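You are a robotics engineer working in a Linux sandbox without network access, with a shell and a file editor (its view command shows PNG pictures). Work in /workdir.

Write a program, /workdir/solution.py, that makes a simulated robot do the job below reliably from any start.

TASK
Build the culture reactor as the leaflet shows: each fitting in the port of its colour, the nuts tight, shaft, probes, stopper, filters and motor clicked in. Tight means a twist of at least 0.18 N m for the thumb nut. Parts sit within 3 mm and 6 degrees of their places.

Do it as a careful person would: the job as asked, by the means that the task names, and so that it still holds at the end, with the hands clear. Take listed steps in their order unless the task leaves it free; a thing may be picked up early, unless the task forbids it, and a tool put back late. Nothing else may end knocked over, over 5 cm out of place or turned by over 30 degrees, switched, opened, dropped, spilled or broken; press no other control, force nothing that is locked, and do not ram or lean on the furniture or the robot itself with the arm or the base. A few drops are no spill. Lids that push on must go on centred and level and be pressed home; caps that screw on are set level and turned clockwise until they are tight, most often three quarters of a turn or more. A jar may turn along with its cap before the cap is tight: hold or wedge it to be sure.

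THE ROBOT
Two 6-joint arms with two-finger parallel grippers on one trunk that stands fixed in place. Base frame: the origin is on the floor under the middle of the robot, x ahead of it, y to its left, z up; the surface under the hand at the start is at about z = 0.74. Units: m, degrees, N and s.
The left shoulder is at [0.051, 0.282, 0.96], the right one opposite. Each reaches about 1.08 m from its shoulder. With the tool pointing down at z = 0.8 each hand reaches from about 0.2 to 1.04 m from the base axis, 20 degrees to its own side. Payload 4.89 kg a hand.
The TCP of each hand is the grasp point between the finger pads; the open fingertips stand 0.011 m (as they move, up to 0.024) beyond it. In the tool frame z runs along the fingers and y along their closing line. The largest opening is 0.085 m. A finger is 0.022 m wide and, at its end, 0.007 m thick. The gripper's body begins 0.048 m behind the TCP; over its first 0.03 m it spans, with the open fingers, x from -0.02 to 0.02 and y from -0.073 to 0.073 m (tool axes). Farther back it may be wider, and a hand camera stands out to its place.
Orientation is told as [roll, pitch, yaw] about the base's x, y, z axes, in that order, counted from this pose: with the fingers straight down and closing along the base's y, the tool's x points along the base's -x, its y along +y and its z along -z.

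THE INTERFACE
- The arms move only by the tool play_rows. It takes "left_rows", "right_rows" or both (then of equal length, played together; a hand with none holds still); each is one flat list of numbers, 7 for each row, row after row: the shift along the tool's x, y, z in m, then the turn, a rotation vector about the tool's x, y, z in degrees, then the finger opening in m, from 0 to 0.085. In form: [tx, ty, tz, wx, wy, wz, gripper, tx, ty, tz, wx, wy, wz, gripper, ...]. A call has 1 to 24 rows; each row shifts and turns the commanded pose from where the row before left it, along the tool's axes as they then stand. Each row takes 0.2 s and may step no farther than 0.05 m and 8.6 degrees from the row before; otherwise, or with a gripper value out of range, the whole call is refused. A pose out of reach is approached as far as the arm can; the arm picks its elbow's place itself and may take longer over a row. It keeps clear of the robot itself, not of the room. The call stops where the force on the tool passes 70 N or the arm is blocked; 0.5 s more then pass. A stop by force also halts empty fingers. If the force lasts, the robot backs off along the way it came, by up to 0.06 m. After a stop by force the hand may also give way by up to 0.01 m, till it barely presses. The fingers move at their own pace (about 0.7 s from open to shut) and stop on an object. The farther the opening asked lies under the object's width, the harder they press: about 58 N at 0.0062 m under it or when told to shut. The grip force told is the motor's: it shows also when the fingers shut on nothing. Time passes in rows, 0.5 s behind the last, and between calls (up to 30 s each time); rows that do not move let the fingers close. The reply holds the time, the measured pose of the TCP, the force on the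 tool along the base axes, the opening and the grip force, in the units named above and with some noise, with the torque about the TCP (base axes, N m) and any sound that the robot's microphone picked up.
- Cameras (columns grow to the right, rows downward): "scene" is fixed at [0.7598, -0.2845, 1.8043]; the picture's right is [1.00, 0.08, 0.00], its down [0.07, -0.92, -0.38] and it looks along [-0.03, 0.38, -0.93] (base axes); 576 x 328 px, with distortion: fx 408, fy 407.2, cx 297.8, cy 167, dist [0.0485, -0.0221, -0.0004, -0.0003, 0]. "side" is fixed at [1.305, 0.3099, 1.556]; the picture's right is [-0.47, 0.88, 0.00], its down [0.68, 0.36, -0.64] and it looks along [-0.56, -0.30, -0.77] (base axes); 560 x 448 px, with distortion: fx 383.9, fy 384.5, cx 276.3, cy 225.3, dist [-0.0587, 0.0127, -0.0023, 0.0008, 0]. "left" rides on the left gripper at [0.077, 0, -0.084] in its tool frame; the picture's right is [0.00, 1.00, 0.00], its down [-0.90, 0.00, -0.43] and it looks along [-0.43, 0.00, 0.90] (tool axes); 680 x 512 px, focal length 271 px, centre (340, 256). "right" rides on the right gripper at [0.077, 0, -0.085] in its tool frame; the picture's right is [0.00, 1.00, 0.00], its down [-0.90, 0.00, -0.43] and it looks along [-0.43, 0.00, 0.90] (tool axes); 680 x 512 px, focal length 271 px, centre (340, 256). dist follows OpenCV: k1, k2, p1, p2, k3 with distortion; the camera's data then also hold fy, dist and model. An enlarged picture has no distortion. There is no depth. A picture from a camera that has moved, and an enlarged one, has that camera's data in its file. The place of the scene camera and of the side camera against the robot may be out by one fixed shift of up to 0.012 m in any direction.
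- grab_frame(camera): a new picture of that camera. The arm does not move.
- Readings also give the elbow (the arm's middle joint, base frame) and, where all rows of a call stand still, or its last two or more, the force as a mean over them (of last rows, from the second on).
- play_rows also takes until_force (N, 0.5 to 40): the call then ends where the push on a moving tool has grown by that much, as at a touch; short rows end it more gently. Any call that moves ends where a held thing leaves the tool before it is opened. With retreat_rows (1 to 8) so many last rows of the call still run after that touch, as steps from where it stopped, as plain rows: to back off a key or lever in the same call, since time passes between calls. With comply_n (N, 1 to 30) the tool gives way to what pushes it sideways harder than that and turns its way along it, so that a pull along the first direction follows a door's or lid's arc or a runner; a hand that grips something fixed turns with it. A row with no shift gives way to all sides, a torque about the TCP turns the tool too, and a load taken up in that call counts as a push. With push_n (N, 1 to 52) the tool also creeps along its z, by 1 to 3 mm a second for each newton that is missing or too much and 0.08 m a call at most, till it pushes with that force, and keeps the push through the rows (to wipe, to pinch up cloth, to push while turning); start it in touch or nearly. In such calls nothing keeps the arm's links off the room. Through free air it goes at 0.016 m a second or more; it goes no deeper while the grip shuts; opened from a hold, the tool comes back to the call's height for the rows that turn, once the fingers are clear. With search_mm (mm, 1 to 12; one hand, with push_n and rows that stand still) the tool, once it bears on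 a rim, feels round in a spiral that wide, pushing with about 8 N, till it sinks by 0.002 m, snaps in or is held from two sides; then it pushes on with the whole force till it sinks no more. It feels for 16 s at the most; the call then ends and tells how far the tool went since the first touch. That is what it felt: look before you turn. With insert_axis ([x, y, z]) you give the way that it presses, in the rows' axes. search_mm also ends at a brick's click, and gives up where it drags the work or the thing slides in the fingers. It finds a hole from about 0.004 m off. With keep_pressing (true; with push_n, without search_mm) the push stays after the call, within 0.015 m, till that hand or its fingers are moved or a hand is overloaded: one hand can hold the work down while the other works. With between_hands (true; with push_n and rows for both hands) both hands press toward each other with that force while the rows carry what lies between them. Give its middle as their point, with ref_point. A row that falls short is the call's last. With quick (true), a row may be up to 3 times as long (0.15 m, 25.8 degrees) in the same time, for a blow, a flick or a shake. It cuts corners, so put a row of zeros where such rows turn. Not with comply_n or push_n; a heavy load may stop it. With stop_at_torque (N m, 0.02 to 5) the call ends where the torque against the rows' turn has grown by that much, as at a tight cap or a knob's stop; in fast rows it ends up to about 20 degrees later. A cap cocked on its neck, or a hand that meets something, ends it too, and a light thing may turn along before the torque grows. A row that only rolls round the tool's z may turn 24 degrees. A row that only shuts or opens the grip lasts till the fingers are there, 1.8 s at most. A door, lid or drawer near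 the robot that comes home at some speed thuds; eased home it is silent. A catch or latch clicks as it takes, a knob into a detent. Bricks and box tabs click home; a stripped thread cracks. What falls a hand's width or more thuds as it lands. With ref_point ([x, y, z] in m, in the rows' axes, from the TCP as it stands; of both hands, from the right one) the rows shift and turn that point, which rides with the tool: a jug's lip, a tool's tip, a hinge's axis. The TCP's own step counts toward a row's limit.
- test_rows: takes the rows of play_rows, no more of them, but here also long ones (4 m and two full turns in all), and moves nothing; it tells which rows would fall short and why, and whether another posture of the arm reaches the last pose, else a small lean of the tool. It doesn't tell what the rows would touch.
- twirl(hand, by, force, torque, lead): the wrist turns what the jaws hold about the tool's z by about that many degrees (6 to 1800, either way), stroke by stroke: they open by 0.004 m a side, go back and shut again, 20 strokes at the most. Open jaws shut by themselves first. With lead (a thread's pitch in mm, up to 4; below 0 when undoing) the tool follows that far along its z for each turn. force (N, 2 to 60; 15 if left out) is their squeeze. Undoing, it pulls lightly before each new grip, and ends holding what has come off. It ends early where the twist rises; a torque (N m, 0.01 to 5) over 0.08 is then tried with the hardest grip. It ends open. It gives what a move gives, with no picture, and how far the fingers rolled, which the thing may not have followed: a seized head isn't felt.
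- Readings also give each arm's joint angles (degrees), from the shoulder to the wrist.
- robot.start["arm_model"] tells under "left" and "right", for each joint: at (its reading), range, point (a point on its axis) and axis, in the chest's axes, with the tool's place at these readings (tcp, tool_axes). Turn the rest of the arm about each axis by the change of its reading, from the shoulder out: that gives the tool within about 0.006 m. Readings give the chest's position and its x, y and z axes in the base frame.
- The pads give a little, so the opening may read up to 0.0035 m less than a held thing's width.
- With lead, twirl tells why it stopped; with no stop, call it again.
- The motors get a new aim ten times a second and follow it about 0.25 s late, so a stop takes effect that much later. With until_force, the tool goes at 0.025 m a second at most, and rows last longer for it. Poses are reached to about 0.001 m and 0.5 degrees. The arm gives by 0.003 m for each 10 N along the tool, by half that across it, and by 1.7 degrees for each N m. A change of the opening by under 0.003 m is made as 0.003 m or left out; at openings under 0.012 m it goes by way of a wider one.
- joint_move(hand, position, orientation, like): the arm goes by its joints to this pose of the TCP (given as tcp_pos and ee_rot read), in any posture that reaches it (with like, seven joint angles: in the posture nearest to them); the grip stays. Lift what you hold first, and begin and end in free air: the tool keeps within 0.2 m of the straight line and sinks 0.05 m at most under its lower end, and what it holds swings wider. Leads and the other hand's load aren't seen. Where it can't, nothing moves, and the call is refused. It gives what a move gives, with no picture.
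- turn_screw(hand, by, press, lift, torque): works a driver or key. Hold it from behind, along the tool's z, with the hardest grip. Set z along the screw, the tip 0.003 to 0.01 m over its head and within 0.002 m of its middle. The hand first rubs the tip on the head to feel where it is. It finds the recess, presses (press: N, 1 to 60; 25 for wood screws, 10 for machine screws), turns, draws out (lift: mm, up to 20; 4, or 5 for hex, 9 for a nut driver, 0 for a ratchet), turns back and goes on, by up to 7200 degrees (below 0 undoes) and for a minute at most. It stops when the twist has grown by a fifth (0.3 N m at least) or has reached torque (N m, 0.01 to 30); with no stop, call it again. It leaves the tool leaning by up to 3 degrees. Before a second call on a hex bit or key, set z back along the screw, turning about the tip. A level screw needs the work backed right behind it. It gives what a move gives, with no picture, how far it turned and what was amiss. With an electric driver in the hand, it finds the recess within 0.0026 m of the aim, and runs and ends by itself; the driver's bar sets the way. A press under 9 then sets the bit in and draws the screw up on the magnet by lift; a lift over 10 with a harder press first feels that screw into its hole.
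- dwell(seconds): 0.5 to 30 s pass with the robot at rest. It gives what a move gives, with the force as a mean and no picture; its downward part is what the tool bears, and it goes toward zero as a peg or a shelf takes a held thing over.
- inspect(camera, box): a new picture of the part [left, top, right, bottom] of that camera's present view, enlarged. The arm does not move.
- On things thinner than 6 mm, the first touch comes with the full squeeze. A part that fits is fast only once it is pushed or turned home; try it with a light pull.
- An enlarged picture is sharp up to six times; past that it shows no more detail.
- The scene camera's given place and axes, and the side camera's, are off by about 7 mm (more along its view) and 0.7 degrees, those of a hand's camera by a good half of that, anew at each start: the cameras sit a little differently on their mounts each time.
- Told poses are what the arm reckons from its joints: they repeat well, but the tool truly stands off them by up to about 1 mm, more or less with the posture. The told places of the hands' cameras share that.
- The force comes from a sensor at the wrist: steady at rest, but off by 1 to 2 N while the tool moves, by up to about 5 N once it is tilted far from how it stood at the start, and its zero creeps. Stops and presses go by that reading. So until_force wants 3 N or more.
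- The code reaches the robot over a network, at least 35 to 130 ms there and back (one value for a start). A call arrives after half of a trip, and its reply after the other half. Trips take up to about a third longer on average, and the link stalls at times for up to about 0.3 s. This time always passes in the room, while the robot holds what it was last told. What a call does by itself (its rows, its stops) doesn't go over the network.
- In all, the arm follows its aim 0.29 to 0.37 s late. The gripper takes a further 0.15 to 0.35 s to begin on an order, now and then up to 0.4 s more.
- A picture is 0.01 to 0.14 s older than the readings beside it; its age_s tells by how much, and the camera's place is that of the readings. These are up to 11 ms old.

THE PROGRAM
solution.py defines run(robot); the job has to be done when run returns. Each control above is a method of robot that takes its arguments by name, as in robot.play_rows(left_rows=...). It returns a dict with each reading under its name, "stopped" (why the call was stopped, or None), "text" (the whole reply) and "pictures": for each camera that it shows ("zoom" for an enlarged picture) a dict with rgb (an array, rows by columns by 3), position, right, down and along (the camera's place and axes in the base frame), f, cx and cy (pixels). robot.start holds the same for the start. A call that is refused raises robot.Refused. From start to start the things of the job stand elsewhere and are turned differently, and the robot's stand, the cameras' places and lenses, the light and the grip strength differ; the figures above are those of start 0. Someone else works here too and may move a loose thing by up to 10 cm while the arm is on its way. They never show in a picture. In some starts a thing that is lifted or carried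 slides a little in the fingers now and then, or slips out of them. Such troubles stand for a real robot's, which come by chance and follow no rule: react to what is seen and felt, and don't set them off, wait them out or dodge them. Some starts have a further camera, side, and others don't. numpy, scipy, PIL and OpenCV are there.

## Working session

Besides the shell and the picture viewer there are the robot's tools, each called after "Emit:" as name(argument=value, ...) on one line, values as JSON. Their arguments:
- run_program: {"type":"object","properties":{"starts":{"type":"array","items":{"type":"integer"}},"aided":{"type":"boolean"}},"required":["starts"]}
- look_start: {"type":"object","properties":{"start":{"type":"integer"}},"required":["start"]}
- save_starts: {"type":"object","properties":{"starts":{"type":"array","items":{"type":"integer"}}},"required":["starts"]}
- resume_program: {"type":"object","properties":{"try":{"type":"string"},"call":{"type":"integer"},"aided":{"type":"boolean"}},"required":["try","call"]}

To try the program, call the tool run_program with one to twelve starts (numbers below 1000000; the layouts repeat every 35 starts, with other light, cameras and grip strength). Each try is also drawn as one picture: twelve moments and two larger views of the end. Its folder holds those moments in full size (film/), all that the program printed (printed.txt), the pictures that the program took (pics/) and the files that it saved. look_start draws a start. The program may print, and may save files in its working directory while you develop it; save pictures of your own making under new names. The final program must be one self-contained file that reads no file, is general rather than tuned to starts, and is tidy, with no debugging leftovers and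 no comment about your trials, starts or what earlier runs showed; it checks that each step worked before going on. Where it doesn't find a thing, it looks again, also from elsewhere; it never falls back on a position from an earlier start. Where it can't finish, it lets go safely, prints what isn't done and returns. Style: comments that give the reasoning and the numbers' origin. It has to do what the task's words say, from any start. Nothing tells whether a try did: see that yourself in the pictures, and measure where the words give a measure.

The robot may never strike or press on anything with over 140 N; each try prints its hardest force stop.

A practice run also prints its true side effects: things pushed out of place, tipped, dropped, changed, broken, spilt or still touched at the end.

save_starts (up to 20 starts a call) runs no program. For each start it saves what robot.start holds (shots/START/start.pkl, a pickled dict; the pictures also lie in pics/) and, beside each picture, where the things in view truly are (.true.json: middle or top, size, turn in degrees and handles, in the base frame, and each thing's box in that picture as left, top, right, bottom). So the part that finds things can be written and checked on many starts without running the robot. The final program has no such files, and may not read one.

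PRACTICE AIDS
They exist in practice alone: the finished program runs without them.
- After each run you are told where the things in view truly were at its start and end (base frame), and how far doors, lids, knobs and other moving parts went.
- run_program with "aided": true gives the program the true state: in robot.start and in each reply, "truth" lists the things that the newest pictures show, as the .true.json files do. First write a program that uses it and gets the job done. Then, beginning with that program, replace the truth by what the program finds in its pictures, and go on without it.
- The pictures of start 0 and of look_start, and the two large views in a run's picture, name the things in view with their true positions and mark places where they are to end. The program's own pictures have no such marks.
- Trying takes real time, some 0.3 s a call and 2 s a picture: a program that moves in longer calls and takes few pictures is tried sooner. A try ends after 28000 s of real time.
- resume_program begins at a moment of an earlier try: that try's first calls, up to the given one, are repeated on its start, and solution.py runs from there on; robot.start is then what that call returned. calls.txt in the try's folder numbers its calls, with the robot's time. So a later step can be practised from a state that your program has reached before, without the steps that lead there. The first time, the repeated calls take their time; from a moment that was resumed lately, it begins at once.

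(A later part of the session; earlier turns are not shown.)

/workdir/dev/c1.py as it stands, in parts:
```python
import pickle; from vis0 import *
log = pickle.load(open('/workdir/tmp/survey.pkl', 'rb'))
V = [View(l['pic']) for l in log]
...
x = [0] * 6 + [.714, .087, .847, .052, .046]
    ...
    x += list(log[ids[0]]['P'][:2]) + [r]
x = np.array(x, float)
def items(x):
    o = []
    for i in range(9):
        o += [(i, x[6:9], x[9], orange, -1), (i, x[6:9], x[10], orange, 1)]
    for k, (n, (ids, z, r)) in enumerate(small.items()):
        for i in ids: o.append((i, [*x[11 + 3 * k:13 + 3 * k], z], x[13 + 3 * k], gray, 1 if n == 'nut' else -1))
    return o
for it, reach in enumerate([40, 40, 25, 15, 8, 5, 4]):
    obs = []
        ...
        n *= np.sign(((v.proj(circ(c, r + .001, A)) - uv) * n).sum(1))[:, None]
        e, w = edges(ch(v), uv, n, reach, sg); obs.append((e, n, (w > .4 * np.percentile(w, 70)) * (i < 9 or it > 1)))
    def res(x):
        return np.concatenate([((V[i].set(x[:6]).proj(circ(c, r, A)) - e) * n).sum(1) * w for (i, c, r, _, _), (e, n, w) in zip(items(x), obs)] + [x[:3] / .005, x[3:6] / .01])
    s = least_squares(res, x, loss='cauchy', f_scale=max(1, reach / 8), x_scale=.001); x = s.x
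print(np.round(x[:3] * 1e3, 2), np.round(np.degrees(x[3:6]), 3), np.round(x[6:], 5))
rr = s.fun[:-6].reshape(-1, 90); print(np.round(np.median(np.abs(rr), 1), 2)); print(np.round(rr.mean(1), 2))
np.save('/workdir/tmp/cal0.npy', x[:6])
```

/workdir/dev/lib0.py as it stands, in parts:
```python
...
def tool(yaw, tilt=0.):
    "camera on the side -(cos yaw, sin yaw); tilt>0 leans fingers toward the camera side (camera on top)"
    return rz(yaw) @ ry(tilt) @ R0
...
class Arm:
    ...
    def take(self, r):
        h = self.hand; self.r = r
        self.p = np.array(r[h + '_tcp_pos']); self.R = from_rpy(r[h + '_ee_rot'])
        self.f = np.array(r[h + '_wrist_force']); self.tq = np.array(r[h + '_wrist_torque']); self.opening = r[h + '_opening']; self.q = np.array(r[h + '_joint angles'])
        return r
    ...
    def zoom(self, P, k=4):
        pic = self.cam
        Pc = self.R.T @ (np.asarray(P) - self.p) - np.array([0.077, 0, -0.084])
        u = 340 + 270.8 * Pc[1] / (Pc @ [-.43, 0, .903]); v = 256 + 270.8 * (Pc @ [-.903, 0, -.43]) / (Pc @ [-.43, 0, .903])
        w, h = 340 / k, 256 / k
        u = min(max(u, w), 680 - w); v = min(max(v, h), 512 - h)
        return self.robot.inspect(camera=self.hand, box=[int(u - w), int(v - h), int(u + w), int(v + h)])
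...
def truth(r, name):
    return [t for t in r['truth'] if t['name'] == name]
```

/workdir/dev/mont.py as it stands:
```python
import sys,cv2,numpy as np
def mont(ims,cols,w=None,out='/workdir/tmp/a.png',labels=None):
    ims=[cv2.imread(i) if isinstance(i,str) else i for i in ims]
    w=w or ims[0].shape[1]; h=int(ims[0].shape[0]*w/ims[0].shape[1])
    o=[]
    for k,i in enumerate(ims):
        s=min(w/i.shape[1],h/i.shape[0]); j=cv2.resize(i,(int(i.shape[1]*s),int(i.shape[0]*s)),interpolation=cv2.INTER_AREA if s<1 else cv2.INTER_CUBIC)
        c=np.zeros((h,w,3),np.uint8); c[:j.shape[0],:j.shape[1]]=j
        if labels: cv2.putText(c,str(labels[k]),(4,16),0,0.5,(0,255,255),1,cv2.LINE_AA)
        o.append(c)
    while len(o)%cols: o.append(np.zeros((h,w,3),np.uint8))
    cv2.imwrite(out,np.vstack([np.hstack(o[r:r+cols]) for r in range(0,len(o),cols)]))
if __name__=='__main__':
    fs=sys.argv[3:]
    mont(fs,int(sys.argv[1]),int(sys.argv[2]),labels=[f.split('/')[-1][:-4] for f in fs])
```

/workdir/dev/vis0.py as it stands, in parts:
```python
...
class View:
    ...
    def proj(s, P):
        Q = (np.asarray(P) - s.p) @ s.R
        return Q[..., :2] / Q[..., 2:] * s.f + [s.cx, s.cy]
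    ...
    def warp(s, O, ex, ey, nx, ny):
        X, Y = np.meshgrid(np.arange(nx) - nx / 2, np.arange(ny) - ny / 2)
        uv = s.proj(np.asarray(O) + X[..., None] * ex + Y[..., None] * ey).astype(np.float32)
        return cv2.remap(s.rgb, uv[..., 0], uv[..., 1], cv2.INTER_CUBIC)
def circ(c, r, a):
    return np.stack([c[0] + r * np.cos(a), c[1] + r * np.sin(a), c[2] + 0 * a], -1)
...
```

```bash
cd /workdir/dev && sed -i 's/\[x\[:3\] \/ .005, x\[3:6\] \/ .01\])/[x[:3] \/ .005, x[3:6] \/ .01, (x[6:] - x0[6:]) \/ .003])/; s/^x = np.array(x, float)/x = np.array(x, float); x[7:11]=[.087,.85,.056,.049]; x0 = x.copy()/; s/s.fun\[:-6\]/s.fun[:-len(x)]/; s/\[40, 40, 25, 15, 8, 5, 4\]/[40, 30, 30, 20, 15, 8, 5, 4]/' c1.py && python3 c1.py && cat > c2.py <<'EOF'
import pickle; from vis0 import *; from mont import mont
log = pickle.load(open('/workdir/tmp/survey.pkl', 'rb')); cal = np.load('/workdir/tmp/cal0.npy')
V = [View(l['pic'], cal) for l in log]
def grid(im, s, n, m, x0=0, y0=0, flip=True):
    im = np.ascontiguousarray((255 * (im[:, :, ::-1] / 255.) ** .7).astype(np.uint8))
    for k in range(-200, 201, 1):
        u = int(round(n / 2 + k * .001 / s)); w = int(round(m / 2 + (k - y0) * .001 / s * (-1 if flip else 1)))
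        L = 14 if k % 10 == 0 else 9 if k % 5 == 0 else 4
        cv2.line(im, (u, 0), (u, L), (0, 255, 255), 1); cv2.line(im, (0, w), (L, w), (0, 255, 255), 1); cv2.line(im, (n, w), (n - L, w), (0, 255, 255), 1)
        if k % 10 == 0:
            cv2.putText(im, str(k), (u - 8, 26), 0, .35, (0, 255, 255)); cv2.putText(im, str(k), (16, w + 4), 0, .35, (0, 255, 255))
    return im
def top(i, c, s=.0001, n=480, m=480, yaw=0):
    a = math.radians(yaw)
    return grid(V[i].warp(c, s * np.array([math.cos(a), math.sin(a), 0]), s * np.array([math.sin(a), -math.cos(a), 0]), n, m), s, n, m)
def side(i, c, zc, s=.0001, n=480, m=480):
    d = np.array(c[:2]) - V[i].p[:2]; d /= np.linalg.norm(d)
    return grid(V[i].warp([c[0], c[1], .74 + zc / 1000], s * np.array([d[1], -d[0], 0]), s * np.array([0, 0, -1.]), n, m), s, n, m, y0=zc)
EOF
```

```text
[  1.82  -0.25 -11.45] [ 0.045  0.35  -0.447] [ 0.71288  0.08728  0.86088  0.05594  0.04879  0.64958  0.2329   0.00371
  0.52578  0.19331  0.00986  0.83106  0.21495  0.00931  0.74137 -0.06917
  0.00975  0.51341 -0.10589  0.01061]
[0.21 0.13 0.45 0.55 0.32 0.23 0.5  0.42 0.41 0.49 0.26 0.2  0.46 0.19
 0.23 0.15 0.56 0.42 0.2  0.   0.13 0.   0.08 0.09 0.28 0.11]
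[-0.1  -0.12 -0.01 -0.15 -0.09  0.07  0.1   0.13  0.11  0.09 -0.08 -0.04
 -0.1   0.02  0.17 -0.11 -0.19  0.33  0.05 -0.36 -0.02  0.15 -0.   -0.01
 -0.05 -0.  ]
```

```bash
cd /workdir/dev && cat >> c1.py <<'EOF'
from mont import mont
ims={}
for (i,c,r,_,_),(e,n,w) in zip(items(x),obs):
    im=ims.setdefault(i,V[i].rgb[:,:,::-1].copy())
    for q in V[i].set(x[:6]).proj(circ(c,r,A)): cv2.circle(im,tuple(int(a) for a in q),2,(0,255,0),-1)
mont([ims[k] for k in [0,3,8,13,14,15,16,18,20,21,24]],4,380)
EOF
python3 c1.py >/dev/null
```

```text
(no output)
```

View /workdir/tmp/a.png

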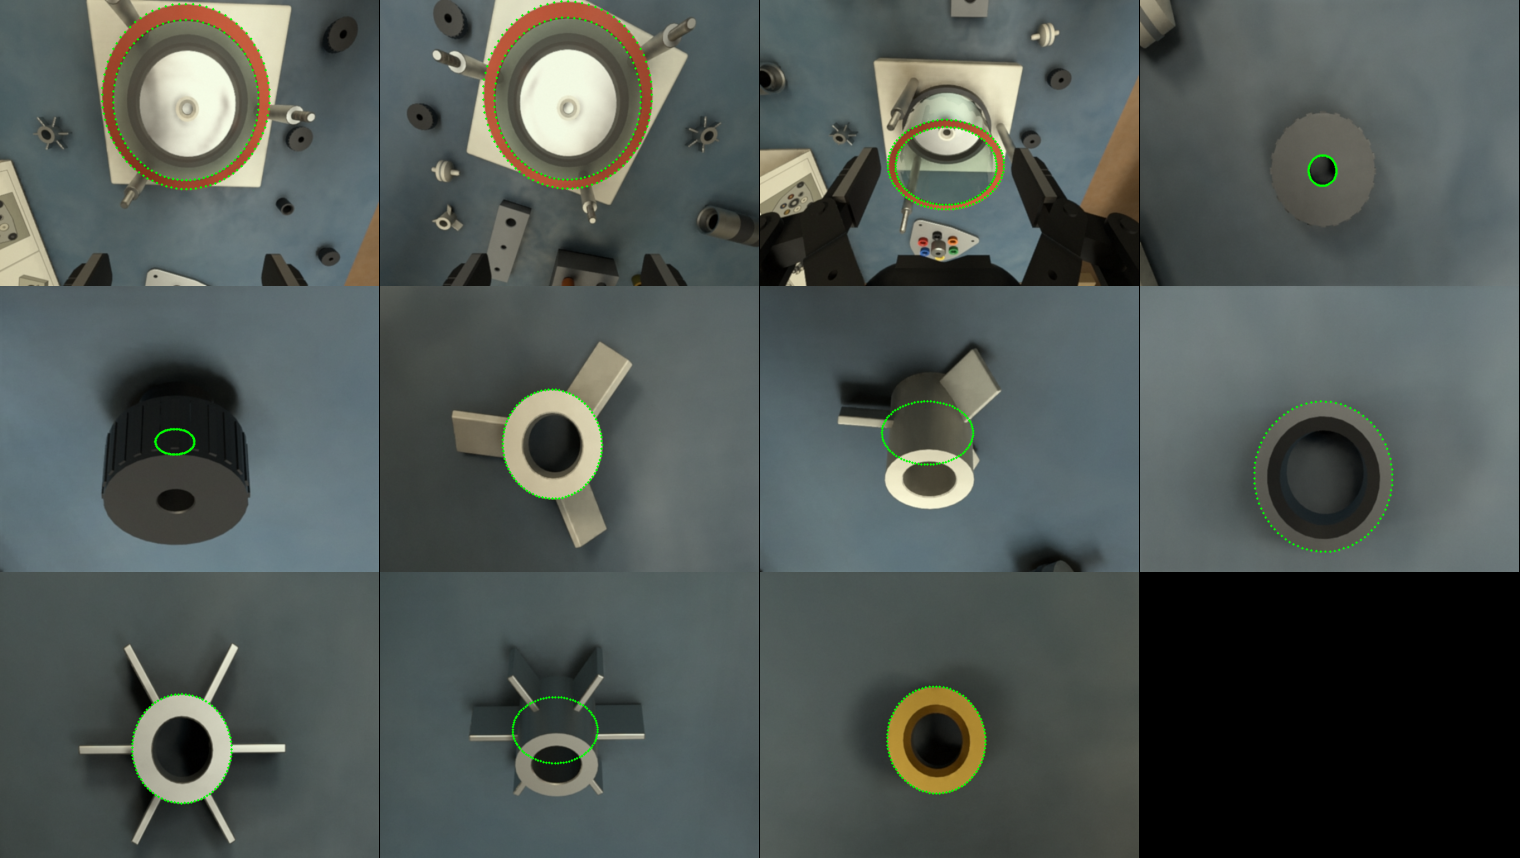

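```bash
cd /workdir/dev && sed -i 's/(x\[6:\] - x0\[6:\]) \/ .003\])/(x[6:] - x0[6:]) \/ .003, (x[8:9]-.848)*(1e5 if it<4 else 0)])/; s/s.fun\[:-len(x)\]/s.fun[:-len(x)-1]/; s/(i < 9 or it > 1)/(i < 9 or it > 2)/; s/\[40, 30, 30, 20, 15, 8, 5, 4\]/[40, 30, 10, 40, 30, 20, 15, 8, 5, 4]/' c1.py && python3 c1.py && cat > c3.py <<'EOF'
from c2 import *
nut=[.6485,.2325,.758]
import sys
mont([side(14,[.6484,.2324],9,.00008),side(16,[.5282,.1927],9,.0001),side(19,[.8304,.215],10,.00008),side(21,[.7405,-.0697],10,.0001),side(25,[.5125,-.107],9,.00008),side(11,[.6755,.0215],120,.0001),
 top(9,[.7127,.0873,.782],.00006), top(17,[.596,.205,.7515],.0001), top(26,[.28,-.067,.748],.0001), top(1,[.7127,.0873,.872],.0004), top(1,[.7127,.0873,.758],.0005), top(27,[.52,.11,.756],.0003)],4,480)
EOF
python3 c3.py
```

```text
[ 1.82 -4.95 -1.7 ] [ 0.028  0.312 -0.353] [ 0.71289  0.08731  0.85003  0.05595  0.0488   0.64932  0.23295  0.00344
  0.52564  0.19369  0.00905  0.83125  0.21547  0.00854  0.74115 -0.06903
  0.00909  0.51278 -0.10635  0.01007]
[0.21 0.13 0.31 0.38 0.29 0.19 0.63 0.57 0.55 0.64 0.11 0.07 0.41 0.15
 0.24 0.15 0.57 0.54 0.62 0.77 0.18 0.28 0.09 0.19 0.37 0.11]
[-0.1  -0.12  0.   -0.14 -0.09  0.07  0.09  0.12  0.12  0.09 -0.06 -0.01
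 -0.09  0.04  0.17 -0.11 -0.23  0.29 -0.61  1.09 -0.06  0.08 -0.   -0.12
  0.2  -0.  ]
```

View /workdir/tmp/a.png

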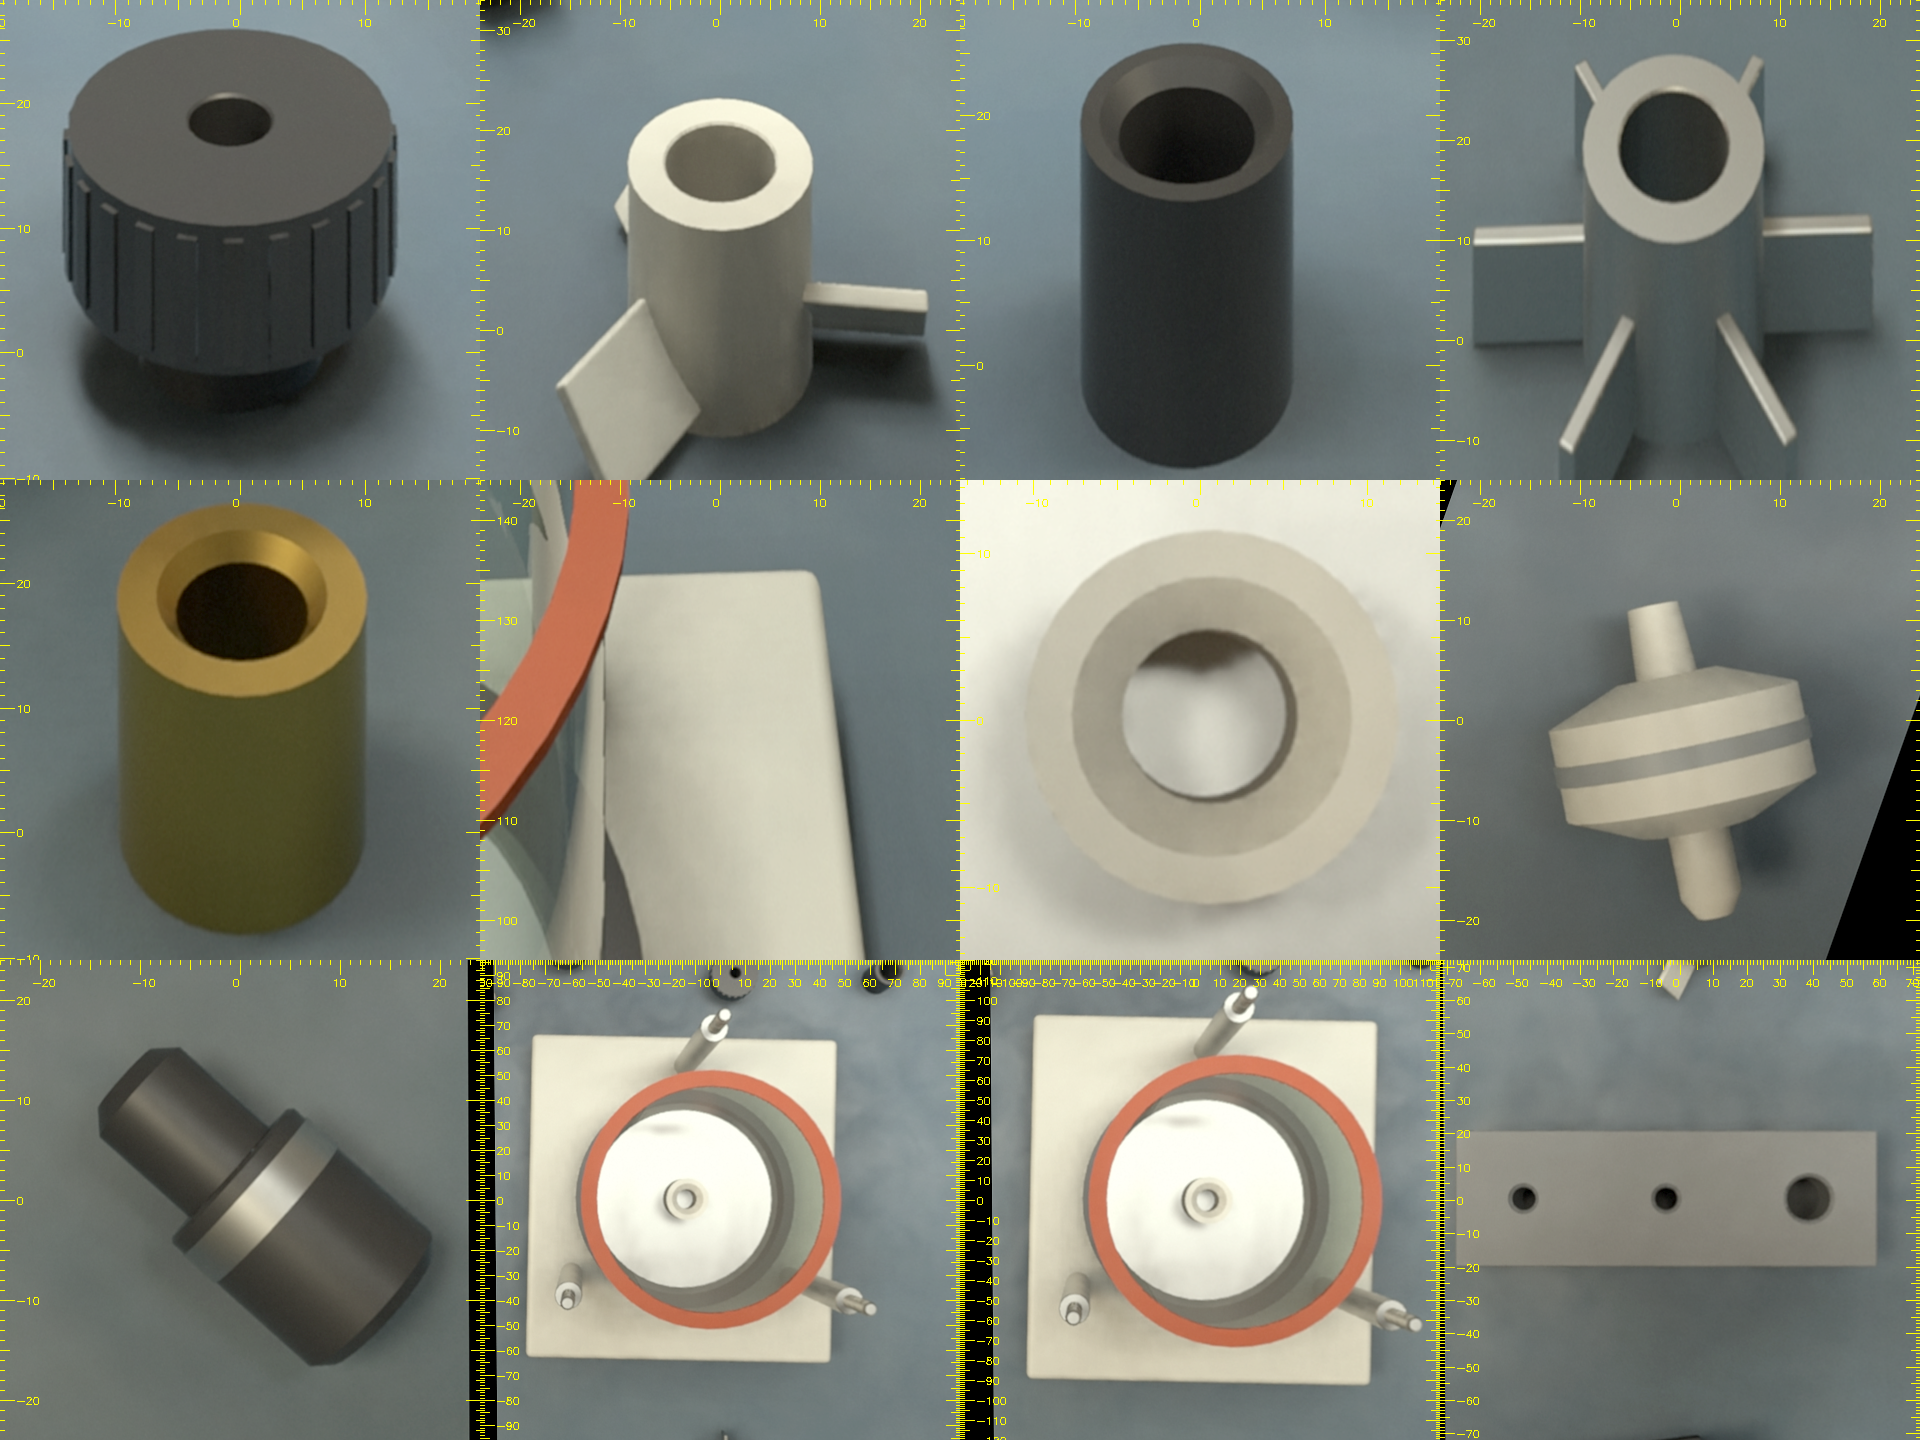

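```bash
cd /workdir/dev
cat > lib1.py <<'EOF'
from lib0 import *
def tip(o): return 0.011 + math.sqrt(.0575**2 - (o/2 - .0057)**2) - .044
class Arm1(Arm):
    def __init__(s, robot, hand):
        s.robot, s.hand = robot, hand
        r = robot.start if hand + '_tcp_pos' in robot.start else robot.dwell(seconds=0.5)
        s.take(r); s.grip = min(.085, s.opening) if r[hand + '_gripper_force'] < 5 else 0.; s.sync(); s.log = []
    def sync(s): s.cp, s.cR = s.p.copy(), s.R.copy()
    def move(s, p=None, R=None, grip=None, step=0.045, turn=8., still=0, **kw):
        p = s.cp if p is None else np.asarray(p, float); R = s.cR if R is None else R
        if grip is not None: s.grip = grip
        w = Rot.from_matrix(s.cR.T @ R).as_rotvec()
        n = max(1, math.ceil(np.linalg.norm(p - s.cp) / step), math.ceil(np.degrees(np.linalg.norm(w)) / turn))
        rows = []; Rc = s.cR; dp = (p - s.cp) / n; dR = Rot.from_rotvec(w / n).as_matrix()
        for i in range(n):
            rows.append([*(Rc.T @ dp), *np.degrees(w / n), s.grip]); Rc = Rc @ dR
        rows += [[0] * 6 + [s.grip]] * still
        s.cp, s.cR = p.copy(), R.copy()
        for i in range(0, len(rows), 24):
            r = s.rows(rows[i:i + 24], **kw)
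            if r['stopped']: break
        if r['stopped'] or 'push_n' in kw or 'comply_n' in kw: s.sync()
        return r
    def jmove(s, p, R):
        r = Arm.jmove(s, p, R); s.cp, s.cR = np.array(p, float), R.copy(); return r
    def show(s, tag=''):
        r = s.r; ex = [l for l in r['text'].split('\n') if not l.startswith(('left', 'right', 'chest', 't:', 'stops so'))]
        print(tag, 't', r['t'], 'p', s.p, 'e', np.round((s.p - s.cp) * 1e3, 1), r[s.hand + '_ee_rot'], 'F', s.f, 'T', s.tq, 'o', s.opening, 'gf', r[s.hand + '_gripper_force'], ' | '.join(ex))
    def shot(s, name, P, k):
        r = s.zoom(P, k); s.log.append(dict(name=name, P=P, p=s.p.copy(), R=s.R.copy(), o=s.opening, pic=r['pictures']['zoom'], truth=r.get('truth'))); return r
    def over(s, xy, R, z=1.0):
        if s.cp[2] < z - .005: s.move([s.cp[0], s.cp[1], z])
        s.jmove([xy[0], xy[1], z], R)
    def pick(s, xy, ztip, yaw, w, z=1.0, margin=.012):
        s.over(xy, tool(yaw), z); s.move([xy[0], xy[1], ztip + tip(w) + .03], grip=w + margin)
        s.move([xy[0], xy[1], ztip + tip(w)], step=.01, until_force=8); s.move(grip=0.); s.show('picked')
def side_zoom(robot, P, half=.1, cam='side', pics=None):
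    pic = pickle.load(open('/workdir/shots/%d/start.pkl' % pics, 'rb'))['pictures'][cam]
    d = np.array(P) - pic['position']; z = d @ pic['along']; u = pic['cx'] + pic['f'] * (d @ pic['right']) / z; v = pic['cy'] + pic['f'] * (d @ pic['down']) / z; h = half * pic['f'] / z
    return robot.inspect(camera=cam, box=[int(u - h), int(v - h), int(u + h), int(v + h)])
def tell(robot, *names):
    r = robot.grab_frame(camera='side')
    for n in names:
        for t in truth(r, n): print('   TRUE', n, t['centre'], t['yaw'], t['tilt'], t['foot_top_z'], {k: v for k, v in t.items() if k not in ('name', 'centre', 'yaw', 'tilt', 'foot_top_z', 'size', 'box')})
EOF
cat > e3.py <<'EOF'
import sys; sys.path.insert(0,'/workdir/dev')
from lib1 import *
def run(robot):
    L = Arm1(robot, 'left'); T = lambda n: np.array(truth(robot.start, n)[0]['centre'])
    C = T('reactor base')[:2]
    for yaw, h, back in ((0, .16, .04), (0, .3, 0.05), (-90, .16, 0.0), (-160, .16, 0), (90, .16, 0), (120, .25, 0.03)):
        d = np.array([math.cos(math.radians(yaw)), math.sin(math.radians(yaw)), 0])
        L.jmove(np.array([*C, .85]) + d * (0.077 - back) + [0, 0, h - 0.084], tool(yaw)); L.move(); L.shot('ring', [*C, .85], h * 9)
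    P = T('head plate')
    L.jmove([.86, .32, .93], tool(0)); L.move(); L.shot('plate', P, 2.2)
    L.jmove([.86, .32, .85], tool(170)); L.move(); L.shot('plate', P, 1)
    L.jmove([.90, .32, .83], tool(0)); L.move(); L.shot('plate', P, 2)
    L.over(T('stirrer shaft'), tool(0))
    L.pick(T('stirrer shaft'), .845, 0, .01)
    L.move(L.cp + [0, 0, .05], step=.02); L.show('lifted')
    L.over(C, tool(0), 1.0); L.move(); L.shot('shaft held', L.p + [0, 0, -.06], 2.5); tell(robot, 'stirrer shaft')
    L.move([*C, .915]); L.show('above')
    L.move([*C, .88], step=.005, until_force=5); L.show('touch')
    L.move(still=3, push_n=40, search_mm=4); L.show('search')
    L.move(still=2); L.show('rest')
    L.move(L.cp + [0, 0, .004], step=.001, until_force=5); L.show('pull')
    L.move(grip=.03); L.move([*C, .96]); tell(robot, 'stirrer shaft', 'reactor base')
    for n, zt, w in (('steel impeller', .751, .018), ('spacer sleeve', .748, .017), ('plastic impeller', .751, .018)):
        c = T(n)
        if n == 'plastic impeller':
            a = math.radians(truth(robot.start, n)[0]['yaw']); c = c - .0025 * np.array([math.cos(a), math.sin(a), 0])
        if n == 'steel impeller':
            L.over([c[0] - .05, c[1]], tool(0), .93); R = tool(0, -15); p = np.array([c[0], c[1], .756]) - R[:, 2] * .02
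            L.jmove(p - R[:, 2] * .06, R); L.move(grip=.03); L.move(p, step=.01, until_force=8); L.move(grip=0); L.show('tilted')
            L.move(L.cp + [-.06, 0, .01], step=.01); L.move(L.cp + [0, 0, -.015], step=.005, until_force=4); L.show('down'); L.move(grip=.03); L.move(L.cp + [0, 0, .05]); c = c + [-.06, 0, 0]
        L.pick(c, zt, 0, w, .93)
        L.over(C, tool(0), .95); L.move(); L.shot(n + ' held', L.p + [0, 0, -.03], 4); tell(robot, n)
        z0 = .885 + (zt - .74) + tip(w)
        L.move([*C, z0 + .004]); L.move(); L.shot(n + ' over', L.p + [0, 0, -.03], 4)
        L.move([*C, z0 - .012], step=.004, until_force=5); L.show('on')
        if L.r['stopped']: L.move(still=3, push_n=8, search_mm=4); L.show('search')
        L.move([L.cp[0], L.cp[1], .842], step=.005, until_force=6); L.show('deep')
        L.move(grip=w + .008, still=2); L.show('let go')
        L.move([*C, .95]); tell(robot, n, 'stirrer shaft', 'reactor base')
    L.move([C[0], C[1], .93]); L.move(); L.shot('stack', [*C, .83], 2.5)
    pickle.dump(L.log, open('/workdir/tmp/e3.pkl', 'wb'))
EOF
cp e3.py ../solution.py
```

```text
(no output)
```

Emit:
run_program(starts=[7], aided=true)

```text
start 7: the program ran to its end; ended at 175 s after 112 calls; force stops 0; side effects: none; picture: runs/006_start7/film.png
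truly, at the start (base frame, m): reactor base middle [0.818, 0.192, 0.806], turned -133.0 degrees; steel impeller middle [0.993, 0.495, 0.75], turned 62.0 degrees; spacer sleeve middle [0.841, 0.363, 0.75], turned -4.0 degrees; plastic impeller middle [0.713, 0.405, 0.75], turned 87.0 degrees; drive coupling middle [0.53, 0.229, 0.749], turned 12.0 degrees; head plate middle [0.966, 0.319, 0.752], turned -128.0 degrees; air pipe middle [0.721, 0.026, 0.804], turned -128.0 degrees; vent condenser middle [0.712, 0.092, 0.787], turned -128.0 degrees; stirrer shaft middle [0.693, -0.01, 0.804], turned -128.0 degrees; thumb nut middle [0.728, 0.331, 0.749], turned -33.0 degrees; thumb nut middle [0.926, 0.479, 0.749], turned 138.0 degrees; thumb nut middle [0.787, 0.414, 0.749], turned 116.0 degrees; acidity probe middle [0.684, 0.056, 0.799], turned -128.0 degrees; oxygen probe middle [0.75, 0.062, 0.799], turned -128.0 degrees; temperature probe middle [0.655, 0.02, 0.794], turned -128.0 degrees; blanking stopper middle [0.551, 0.171, 0.749], turned 146.0 degrees
truly, at the end (base frame, m): reactor base middle [0.818, 0.192, 0.806], turned -133.0 degrees; steel impeller middle [1.023, 0.418, 0.75], turned 60.0 degrees; spacer sleeve middle [0.818, 0.192, 0.795], turned -10.0 degrees; plastic impeller middle [0.818, 0.196, 0.814], turned 85.0 degrees; drive coupling middle [0.53, 0.229, 0.749], turned 12.0 degrees; head plate middle [0.966, 0.319, 0.752], turned -128.0 degrees; air pipe middle [0.721, 0.026, 0.804], turned -128.0 degrees; vent condenser middle [0.712, 0.092, 0.787], turned -128.0 degrees; stirrer shaft middle [0.818, 0.192, 0.828], turned -125.0 degrees; thumb nut middle [0.728, 0.331, 0.749], turned -33.0 degrees; thumb nut middle [0.927, 0.478,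 0.749], turned 138.0 degrees; thumb nut middle [0.787, 0.414, 0.749], turned 116.0 degrees; acidity probe middle [0.684, 0.056, 0.799], turned -128.0 degrees; oxygen probe middle [0.75, 0.062, 0.799], turned -128.0 degrees; temperature probe middle [0.655, 0.02, 0.794], turned -128.0 degrees; blanking stopper middle [0.551, 0.171, 0.749], turned 146.0 degrees
 commanded pose now lies on the row's line, as far along as the tool got
search t 127.3 p [0.8211 0.1959 0.9118] e [0. 0. 0.] [-0.1, 0.1, 0.0] F [-2.7 -2.   7.1] T [ 0.05  0.07 -0.02] o 0.0 gf 39.5 the left tool went since the first touch: [0.0029, 0.0041, 0.0]
deep t 128.4 p [0.821  0.1959 0.9118] e [0. 0. 0.] [0.0, 0.2, 0.0] F [ 0.  -0.6  1.5] T [0.06 0.01 0.  ] o 0.0 gf 39.4 stopped in row 3 (left hand): the force on the tool changed by as much as was asked; the commanded pose now lies on the row's line, as far along as the tool got
let go t 130.2 p [0.8212 0.1963 0.911 ] e [ 0.2  0.4 -0.8] [0.0, 0.2, 0.0] F [ 0.1 -0.8 -0.1] T [ 0.09  0.01 -0.01] o 0.0258 gf 0.0 
   TRUE steel impeller [1.023, 0.418, 0.75] 60.0 0 [0.74, 0.759] {}
   TRUE stirrer shaft [0.818, 0.192, 0.828] -125.0 0 [0.767, 0.888] {}
   TRUE reactor base [0.818, 0.192, 0.806] -133.0 0 [0.74, 0.872] {}
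picked t 137.2 p [0.8412 0.3631 0.7724] e [ 0.2  0.1 -0. ] [-0.1, 0.2, 0.1] F [ 0.2 -0.3 -0.3] T [0.04 0.04 0.01] o 0.0167 gf 49.2 
   TRUE spacer sleeve [0.818, 0.192, 0.928] -4.0 0 [0.918, 0.938] {}
on t 144.9 p [0.8181 0.192  0.9055] e [0.1 0.  0.1] [-0.1, -0.1, 0.0] F [ 0.  -0.1  0. ] T [0.   0.   0.01] o 0.0167 gf 49.4 
deep t 148.3 p [0.8183 0.1918 0.842 ] e [ 0.3 -0.2  0. ] [-0.1, -0.1, 0.0] F [ 0.  -0.3  0. ] T [0.04 0.   0.03] o 0.0167 gf 48.8 
let go t 149.8 p [0.8183 0.1918 0.842 ] e [ 0.3 -0.2  0. ] [-0.1, -0.1, 0.0] F [-0.2 -0.5  0.2] T [ 0.07 -0.02  0.03] o 0.0255 gf 0.1 
   TRUE spacer sleeve [0.818, 0.192, 0.795] -10.0 0 [0.785, 0.805] {}
   TRUE stirrer shaft [0.818, 0.192, 0.828] -125.0 0 [0.767, 0.888] {}
   TRUE reactor base [0.818, 0.192, 0.806] -133.0 0 [0.74, 0.872] {}
picked t 157.8 p [0.713  0.4022 0.7754] e [ 0.1 -0.3 -0. ] [-0.1, -0.1, 0.1] F [-0.1 -0.6  0.4] T [0.07 0.   0.01] o 0.0179 gf 49.2 
   TRUE plastic impeller [0.818, 0.195, 0.924] 86.0 0 [0.915, 0.934] {}
on t 166.1 p [0.8181 0.1919 0.9086] e [ 0.1 -0.1  0.2] [-0.1, -0.1, 0.1] F [ 0.2 -0.2 -0.3] T [0.01 0.05 0.02] o 0.0179 gf 49.3 
deep t 169.7 p [0.8179 0.1921 0.8427] e [-0.1  0.1  0.7] [-0.1, -0.1, 0.1] F [-0.1 -0.4 -0.1] T [ 0.05 -0.01  0.02] o 0.0179 gf 49.0 
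let go t 171.4 p [0.8178 0.1921 0.8427] e [-0.2  0.1  0.7] [-0.1, -0.1, 0.1] F [-0.1 -0.6 -0.2] T [ 0.08 -0.01  0.01] o 0.027 gf 0.0 
   TRUE plastic impeller [0.818, 0.196, 0.814] 85.0 1 [0.804, 0.824] {}
   TRUE stirrer shaft [0.818, 0.192, 0.828] -125.0 0 [0.767, 0.888] {}
   TRUE reactor base [0.818, 0.192, 0.806] -133.0 0 [0.74, 0.872] {}
```

```bash
cd /workdir; d=$(ls -d runs/* | tail -1); cut -c1-400 $d/printed.txt | head -32; tail -1 $d/calls.txt; python3 -c "
import pickle,sys,numpy as np
sys.path.insert(0,'dev')
from mont import mont
log=pickle.load(open('tmp/e3.pkl','rb'))[6:]
mont([l['pic']['rgb'][:,:,::-1] for l in log],4,450,'tmp/a.png',[f\"{i+6} {l['name']}\" for i,l in enumerate(log)])
"
```

```text
picked t 48.0 p [ 0.693  -0.0102  0.8694] e [ 0.  -0.2 -0.1] [0.1, 0.1, 0.0] F [ 0.2  0.1 -0.3] T [-0.03  0.02  0.02] o 0.0099 gf 49.0 
lifted t 49.3 p [ 0.6931 -0.0101  0.9195] e [ 0.1 -0.1  0. ] [0.1, 0.1, 0.0] F [ 0.5 -0.3 -0.9] T [ 0.04  0.08 -0.02] o 0.0099 gf 48.6 
   TRUE stirrer shaft [0.817, 0.192, 0.935] -129.0 0 [0.874, 0.995] {}
above t 54.2 p [0.8182 0.1917 0.9153] e [ 0.2 -0.3  0.3] [0.1, 0.1, 0.0] F [ 0.2 -0.2 -1. ] T [0.   0.01 0.03] o 0.0099 gf 48.7 
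touch t 56.2 p [0.8182 0.1921 0.8927] e [0. 0. 0.] [0.0, 0.1, 0.0] F [-0.2 -0.3 -2.1] T [-0.01 -0.01  0.02] o 0.0099 gf 48.6 heard: snap | stopped in row 7 (left hand): the force on the tool changed by as much as was asked; the commanded pose now lies on the row's line, as far along as the tool got
search t 71.4 p [0.8172 0.1923 0.8397] e [0. 0. 0.] [0.1, 1.7, -0.3] F [-3.5 -0.4  3.4] T [-0.07 -0.01  0.02] o 0.0095 gf 49.1 the left tool went since the first touch: [-0.0009, 0.0001, -0.053] | stopped in row 4 (left hand): it sank and bears again, or is held from two sides; the commanded pose is now the measured one
rest t 72.8 p [0.8172 0.1923 0.8397] e [0. 0. 0.] [0.1, 1.7, -0.3] F [-3.  -1.1  1.5] T [-0.01 -0.02  0.03] o 0.0095 gf 48.7 
pull t 74.5 p [0.8172 0.1922 0.8397] e [0. 0. 0.] [0.1, 1.7, -0.3] F [-1.  -0.1 -0.9] T [-0.01 -0.05  0.01] o 0.0095 gf 48.3 stopped in row 5 (left hand): the force on the tool changed by as much as was asked; the commanded pose now lies on the row's line, as far along as the tool got
   TRUE stirrer shaft [0.818, 0.192, 0.828] -125.0 0 [0.767, 0.888] {}
   TRUE reactor base [0.818, 0.192, 0.806] -133.0 0 [0.74, 0.872] {}
tilted t 85.9 p [0.9881 0.4953 0.7753] e [ 0.3  0.3 -0. ] [0.0, -14.9, 0.0] F [-0.5  0.6  0. ] T [-0.1  -0.06 -0.03] o 0.0 gf 39.5 
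down t 89.3 p [0.9277 0.4951 0.7833] e [0. 0. 0.] [0.0, -14.9, 0.0] F [-0.7  1.3  2.1] T [-0.12  0.02 -0.05] o 0.0 gf 39.7 stopped in row 3 (left hand): the force on the tool changed by as much as was asked; the commanded pose now lies on the row's line, as far along as the tool got
picked t 100.0 p [0.9329 0.4949 0.7815] e [0.  0.  0.2] [0.0, 0.1, 0.0] F [ 0.4 -0.4  0.9] T [0.07 0.03 0.  ] o 0.0 gf 39.3 
   TRUE steel impeller [1.023, 0.418, 0.75] 60.0 0 [0.74, 0.759] {}
on t 110.0 p [0.8183 0.1919 0.9117] e [0. 0. 0.] [0.0, 0.1, 0.0] F [ 0.3 -0.7  0.4] T [0.1  0.09 0.02] o 0.0 gf 39.3 stopped in row 5 (left hand): the force on the tool changed by as much as was asked; the commanded pose now lies on the row's line, as far along as the tool got
search t 127.3 p [0.8211 0.1959 0.9118] e [0. 0. 0.] [-0.1, 0.1, 0.0] F [-2.7 -2.   7.1] T [ 0.05  0.07 -0.02] o 0.0 gf 39.5 the left tool went since the first touch: [0.0029, 0.0041, 0.0]
deep t 128.4 p [0.821  0.1959 0.9118] e [0. 0. 0.] [0.0, 0.2, 0.0] F [ 0.  -0.6  1.5] T [0.06 0.01 0.  ] o 0.0 gf 39.4 stopped in row 3 (left hand): the force on the tool changed by as much as was asked; the commanded pose now lies on the row's line, as far along as the tool got
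let go t 130.2 p [0.8212 0.1963 0.911 ] e [ 0.2  0.4 -0.8] [0.0, 0.2, 0.0] F [ 0.1 -0.8 -0.1] T [ 0.09  0.01 -0.01] o 0.0258 gf 0.0 
   TRUE steel impeller [1.023, 0.418, 0.75] 60.0 0 [0.74, 0.759] {}
   TRUE stirrer shaft [0.818, 0.192, 0.828] -125.0 0 [0.767, 0.888] {}
   TRUE reactor base [0.818, 0.192, 0.806] -133.0 0 [0.74, 0.872] {}
picked t 137.2 p [0.8412 0.3631 0.7724] e [ 0.2  0.1 -0. ] [-0.1, 0.2, 0.1] F [ 0.2 -0.3 -0.3] T [0.04 0.04 0.01] o 0.0167 gf 49.2 
   TRUE spacer sleeve [0.818, 0.192, 0.928] -4.0 0 [0.918, 0.938] {}
on t 144.9 p [0.8181 0.192  0.9055] e [0.1 0.  0.1] [-0.1, -0.1, 0.0] F [ 0.  -0.1  0. ] T [0.   0.   0.01] o 0.0167 gf 49.4 
deep t 148.3 p [0.8183 0.1918 0.842 ] e [ 0.3 -0.2  0. ] [-0.1, -0.1, 0.0] F [ 0.  -0.3  0. ] T [0.04 0.   0.03] o 0.0167 gf 48.8 
let go t 149.8 p [0.8183 0.1918 0.842 ] e [ 0.3 -0.2  0. ] [-0.1, -0.1, 0.0] F [-0.2 -0.5  0.2] T [ 0.07 -0.02  0.03] o 0.0255 gf 0.1 
   TRUE spacer sleeve [0.818, 0.192, 0.795] -10.0 0 [0.785, 0.805] {}
   TRUE stirrer shaft [0.818, 0.192, 0.828] -125.0 0 [0.767, 0.888] {}
   TRUE reactor base [0.818, 0.192, 0.806] -133.0 0 [0.74, 0.872] {}
picked t 157.8 p [0.713  0.4022 0.7754] e [ 0.1 -0.3 -0. ] [-0.1, -0.1, 0.1] F [-0.1 -0.6  0.4] T [0.07 0.   0.01] o 0.0179 gf 49.2 
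   TRUE plastic impeller [0.818, 0.195, 0.924] 86.0 0 [0.915, 0.934] {}
on t 166.1 p [0.8181 0.1919 0.9086] e [ 0.1 -0.1  0.2] [-0.1, -0.1, 0.1] F [ 0.2 -0.2 -0.3] T [0.01 0.05 0.02] o 0.0179 gf 49.3 
112 174.8 s inspect
```

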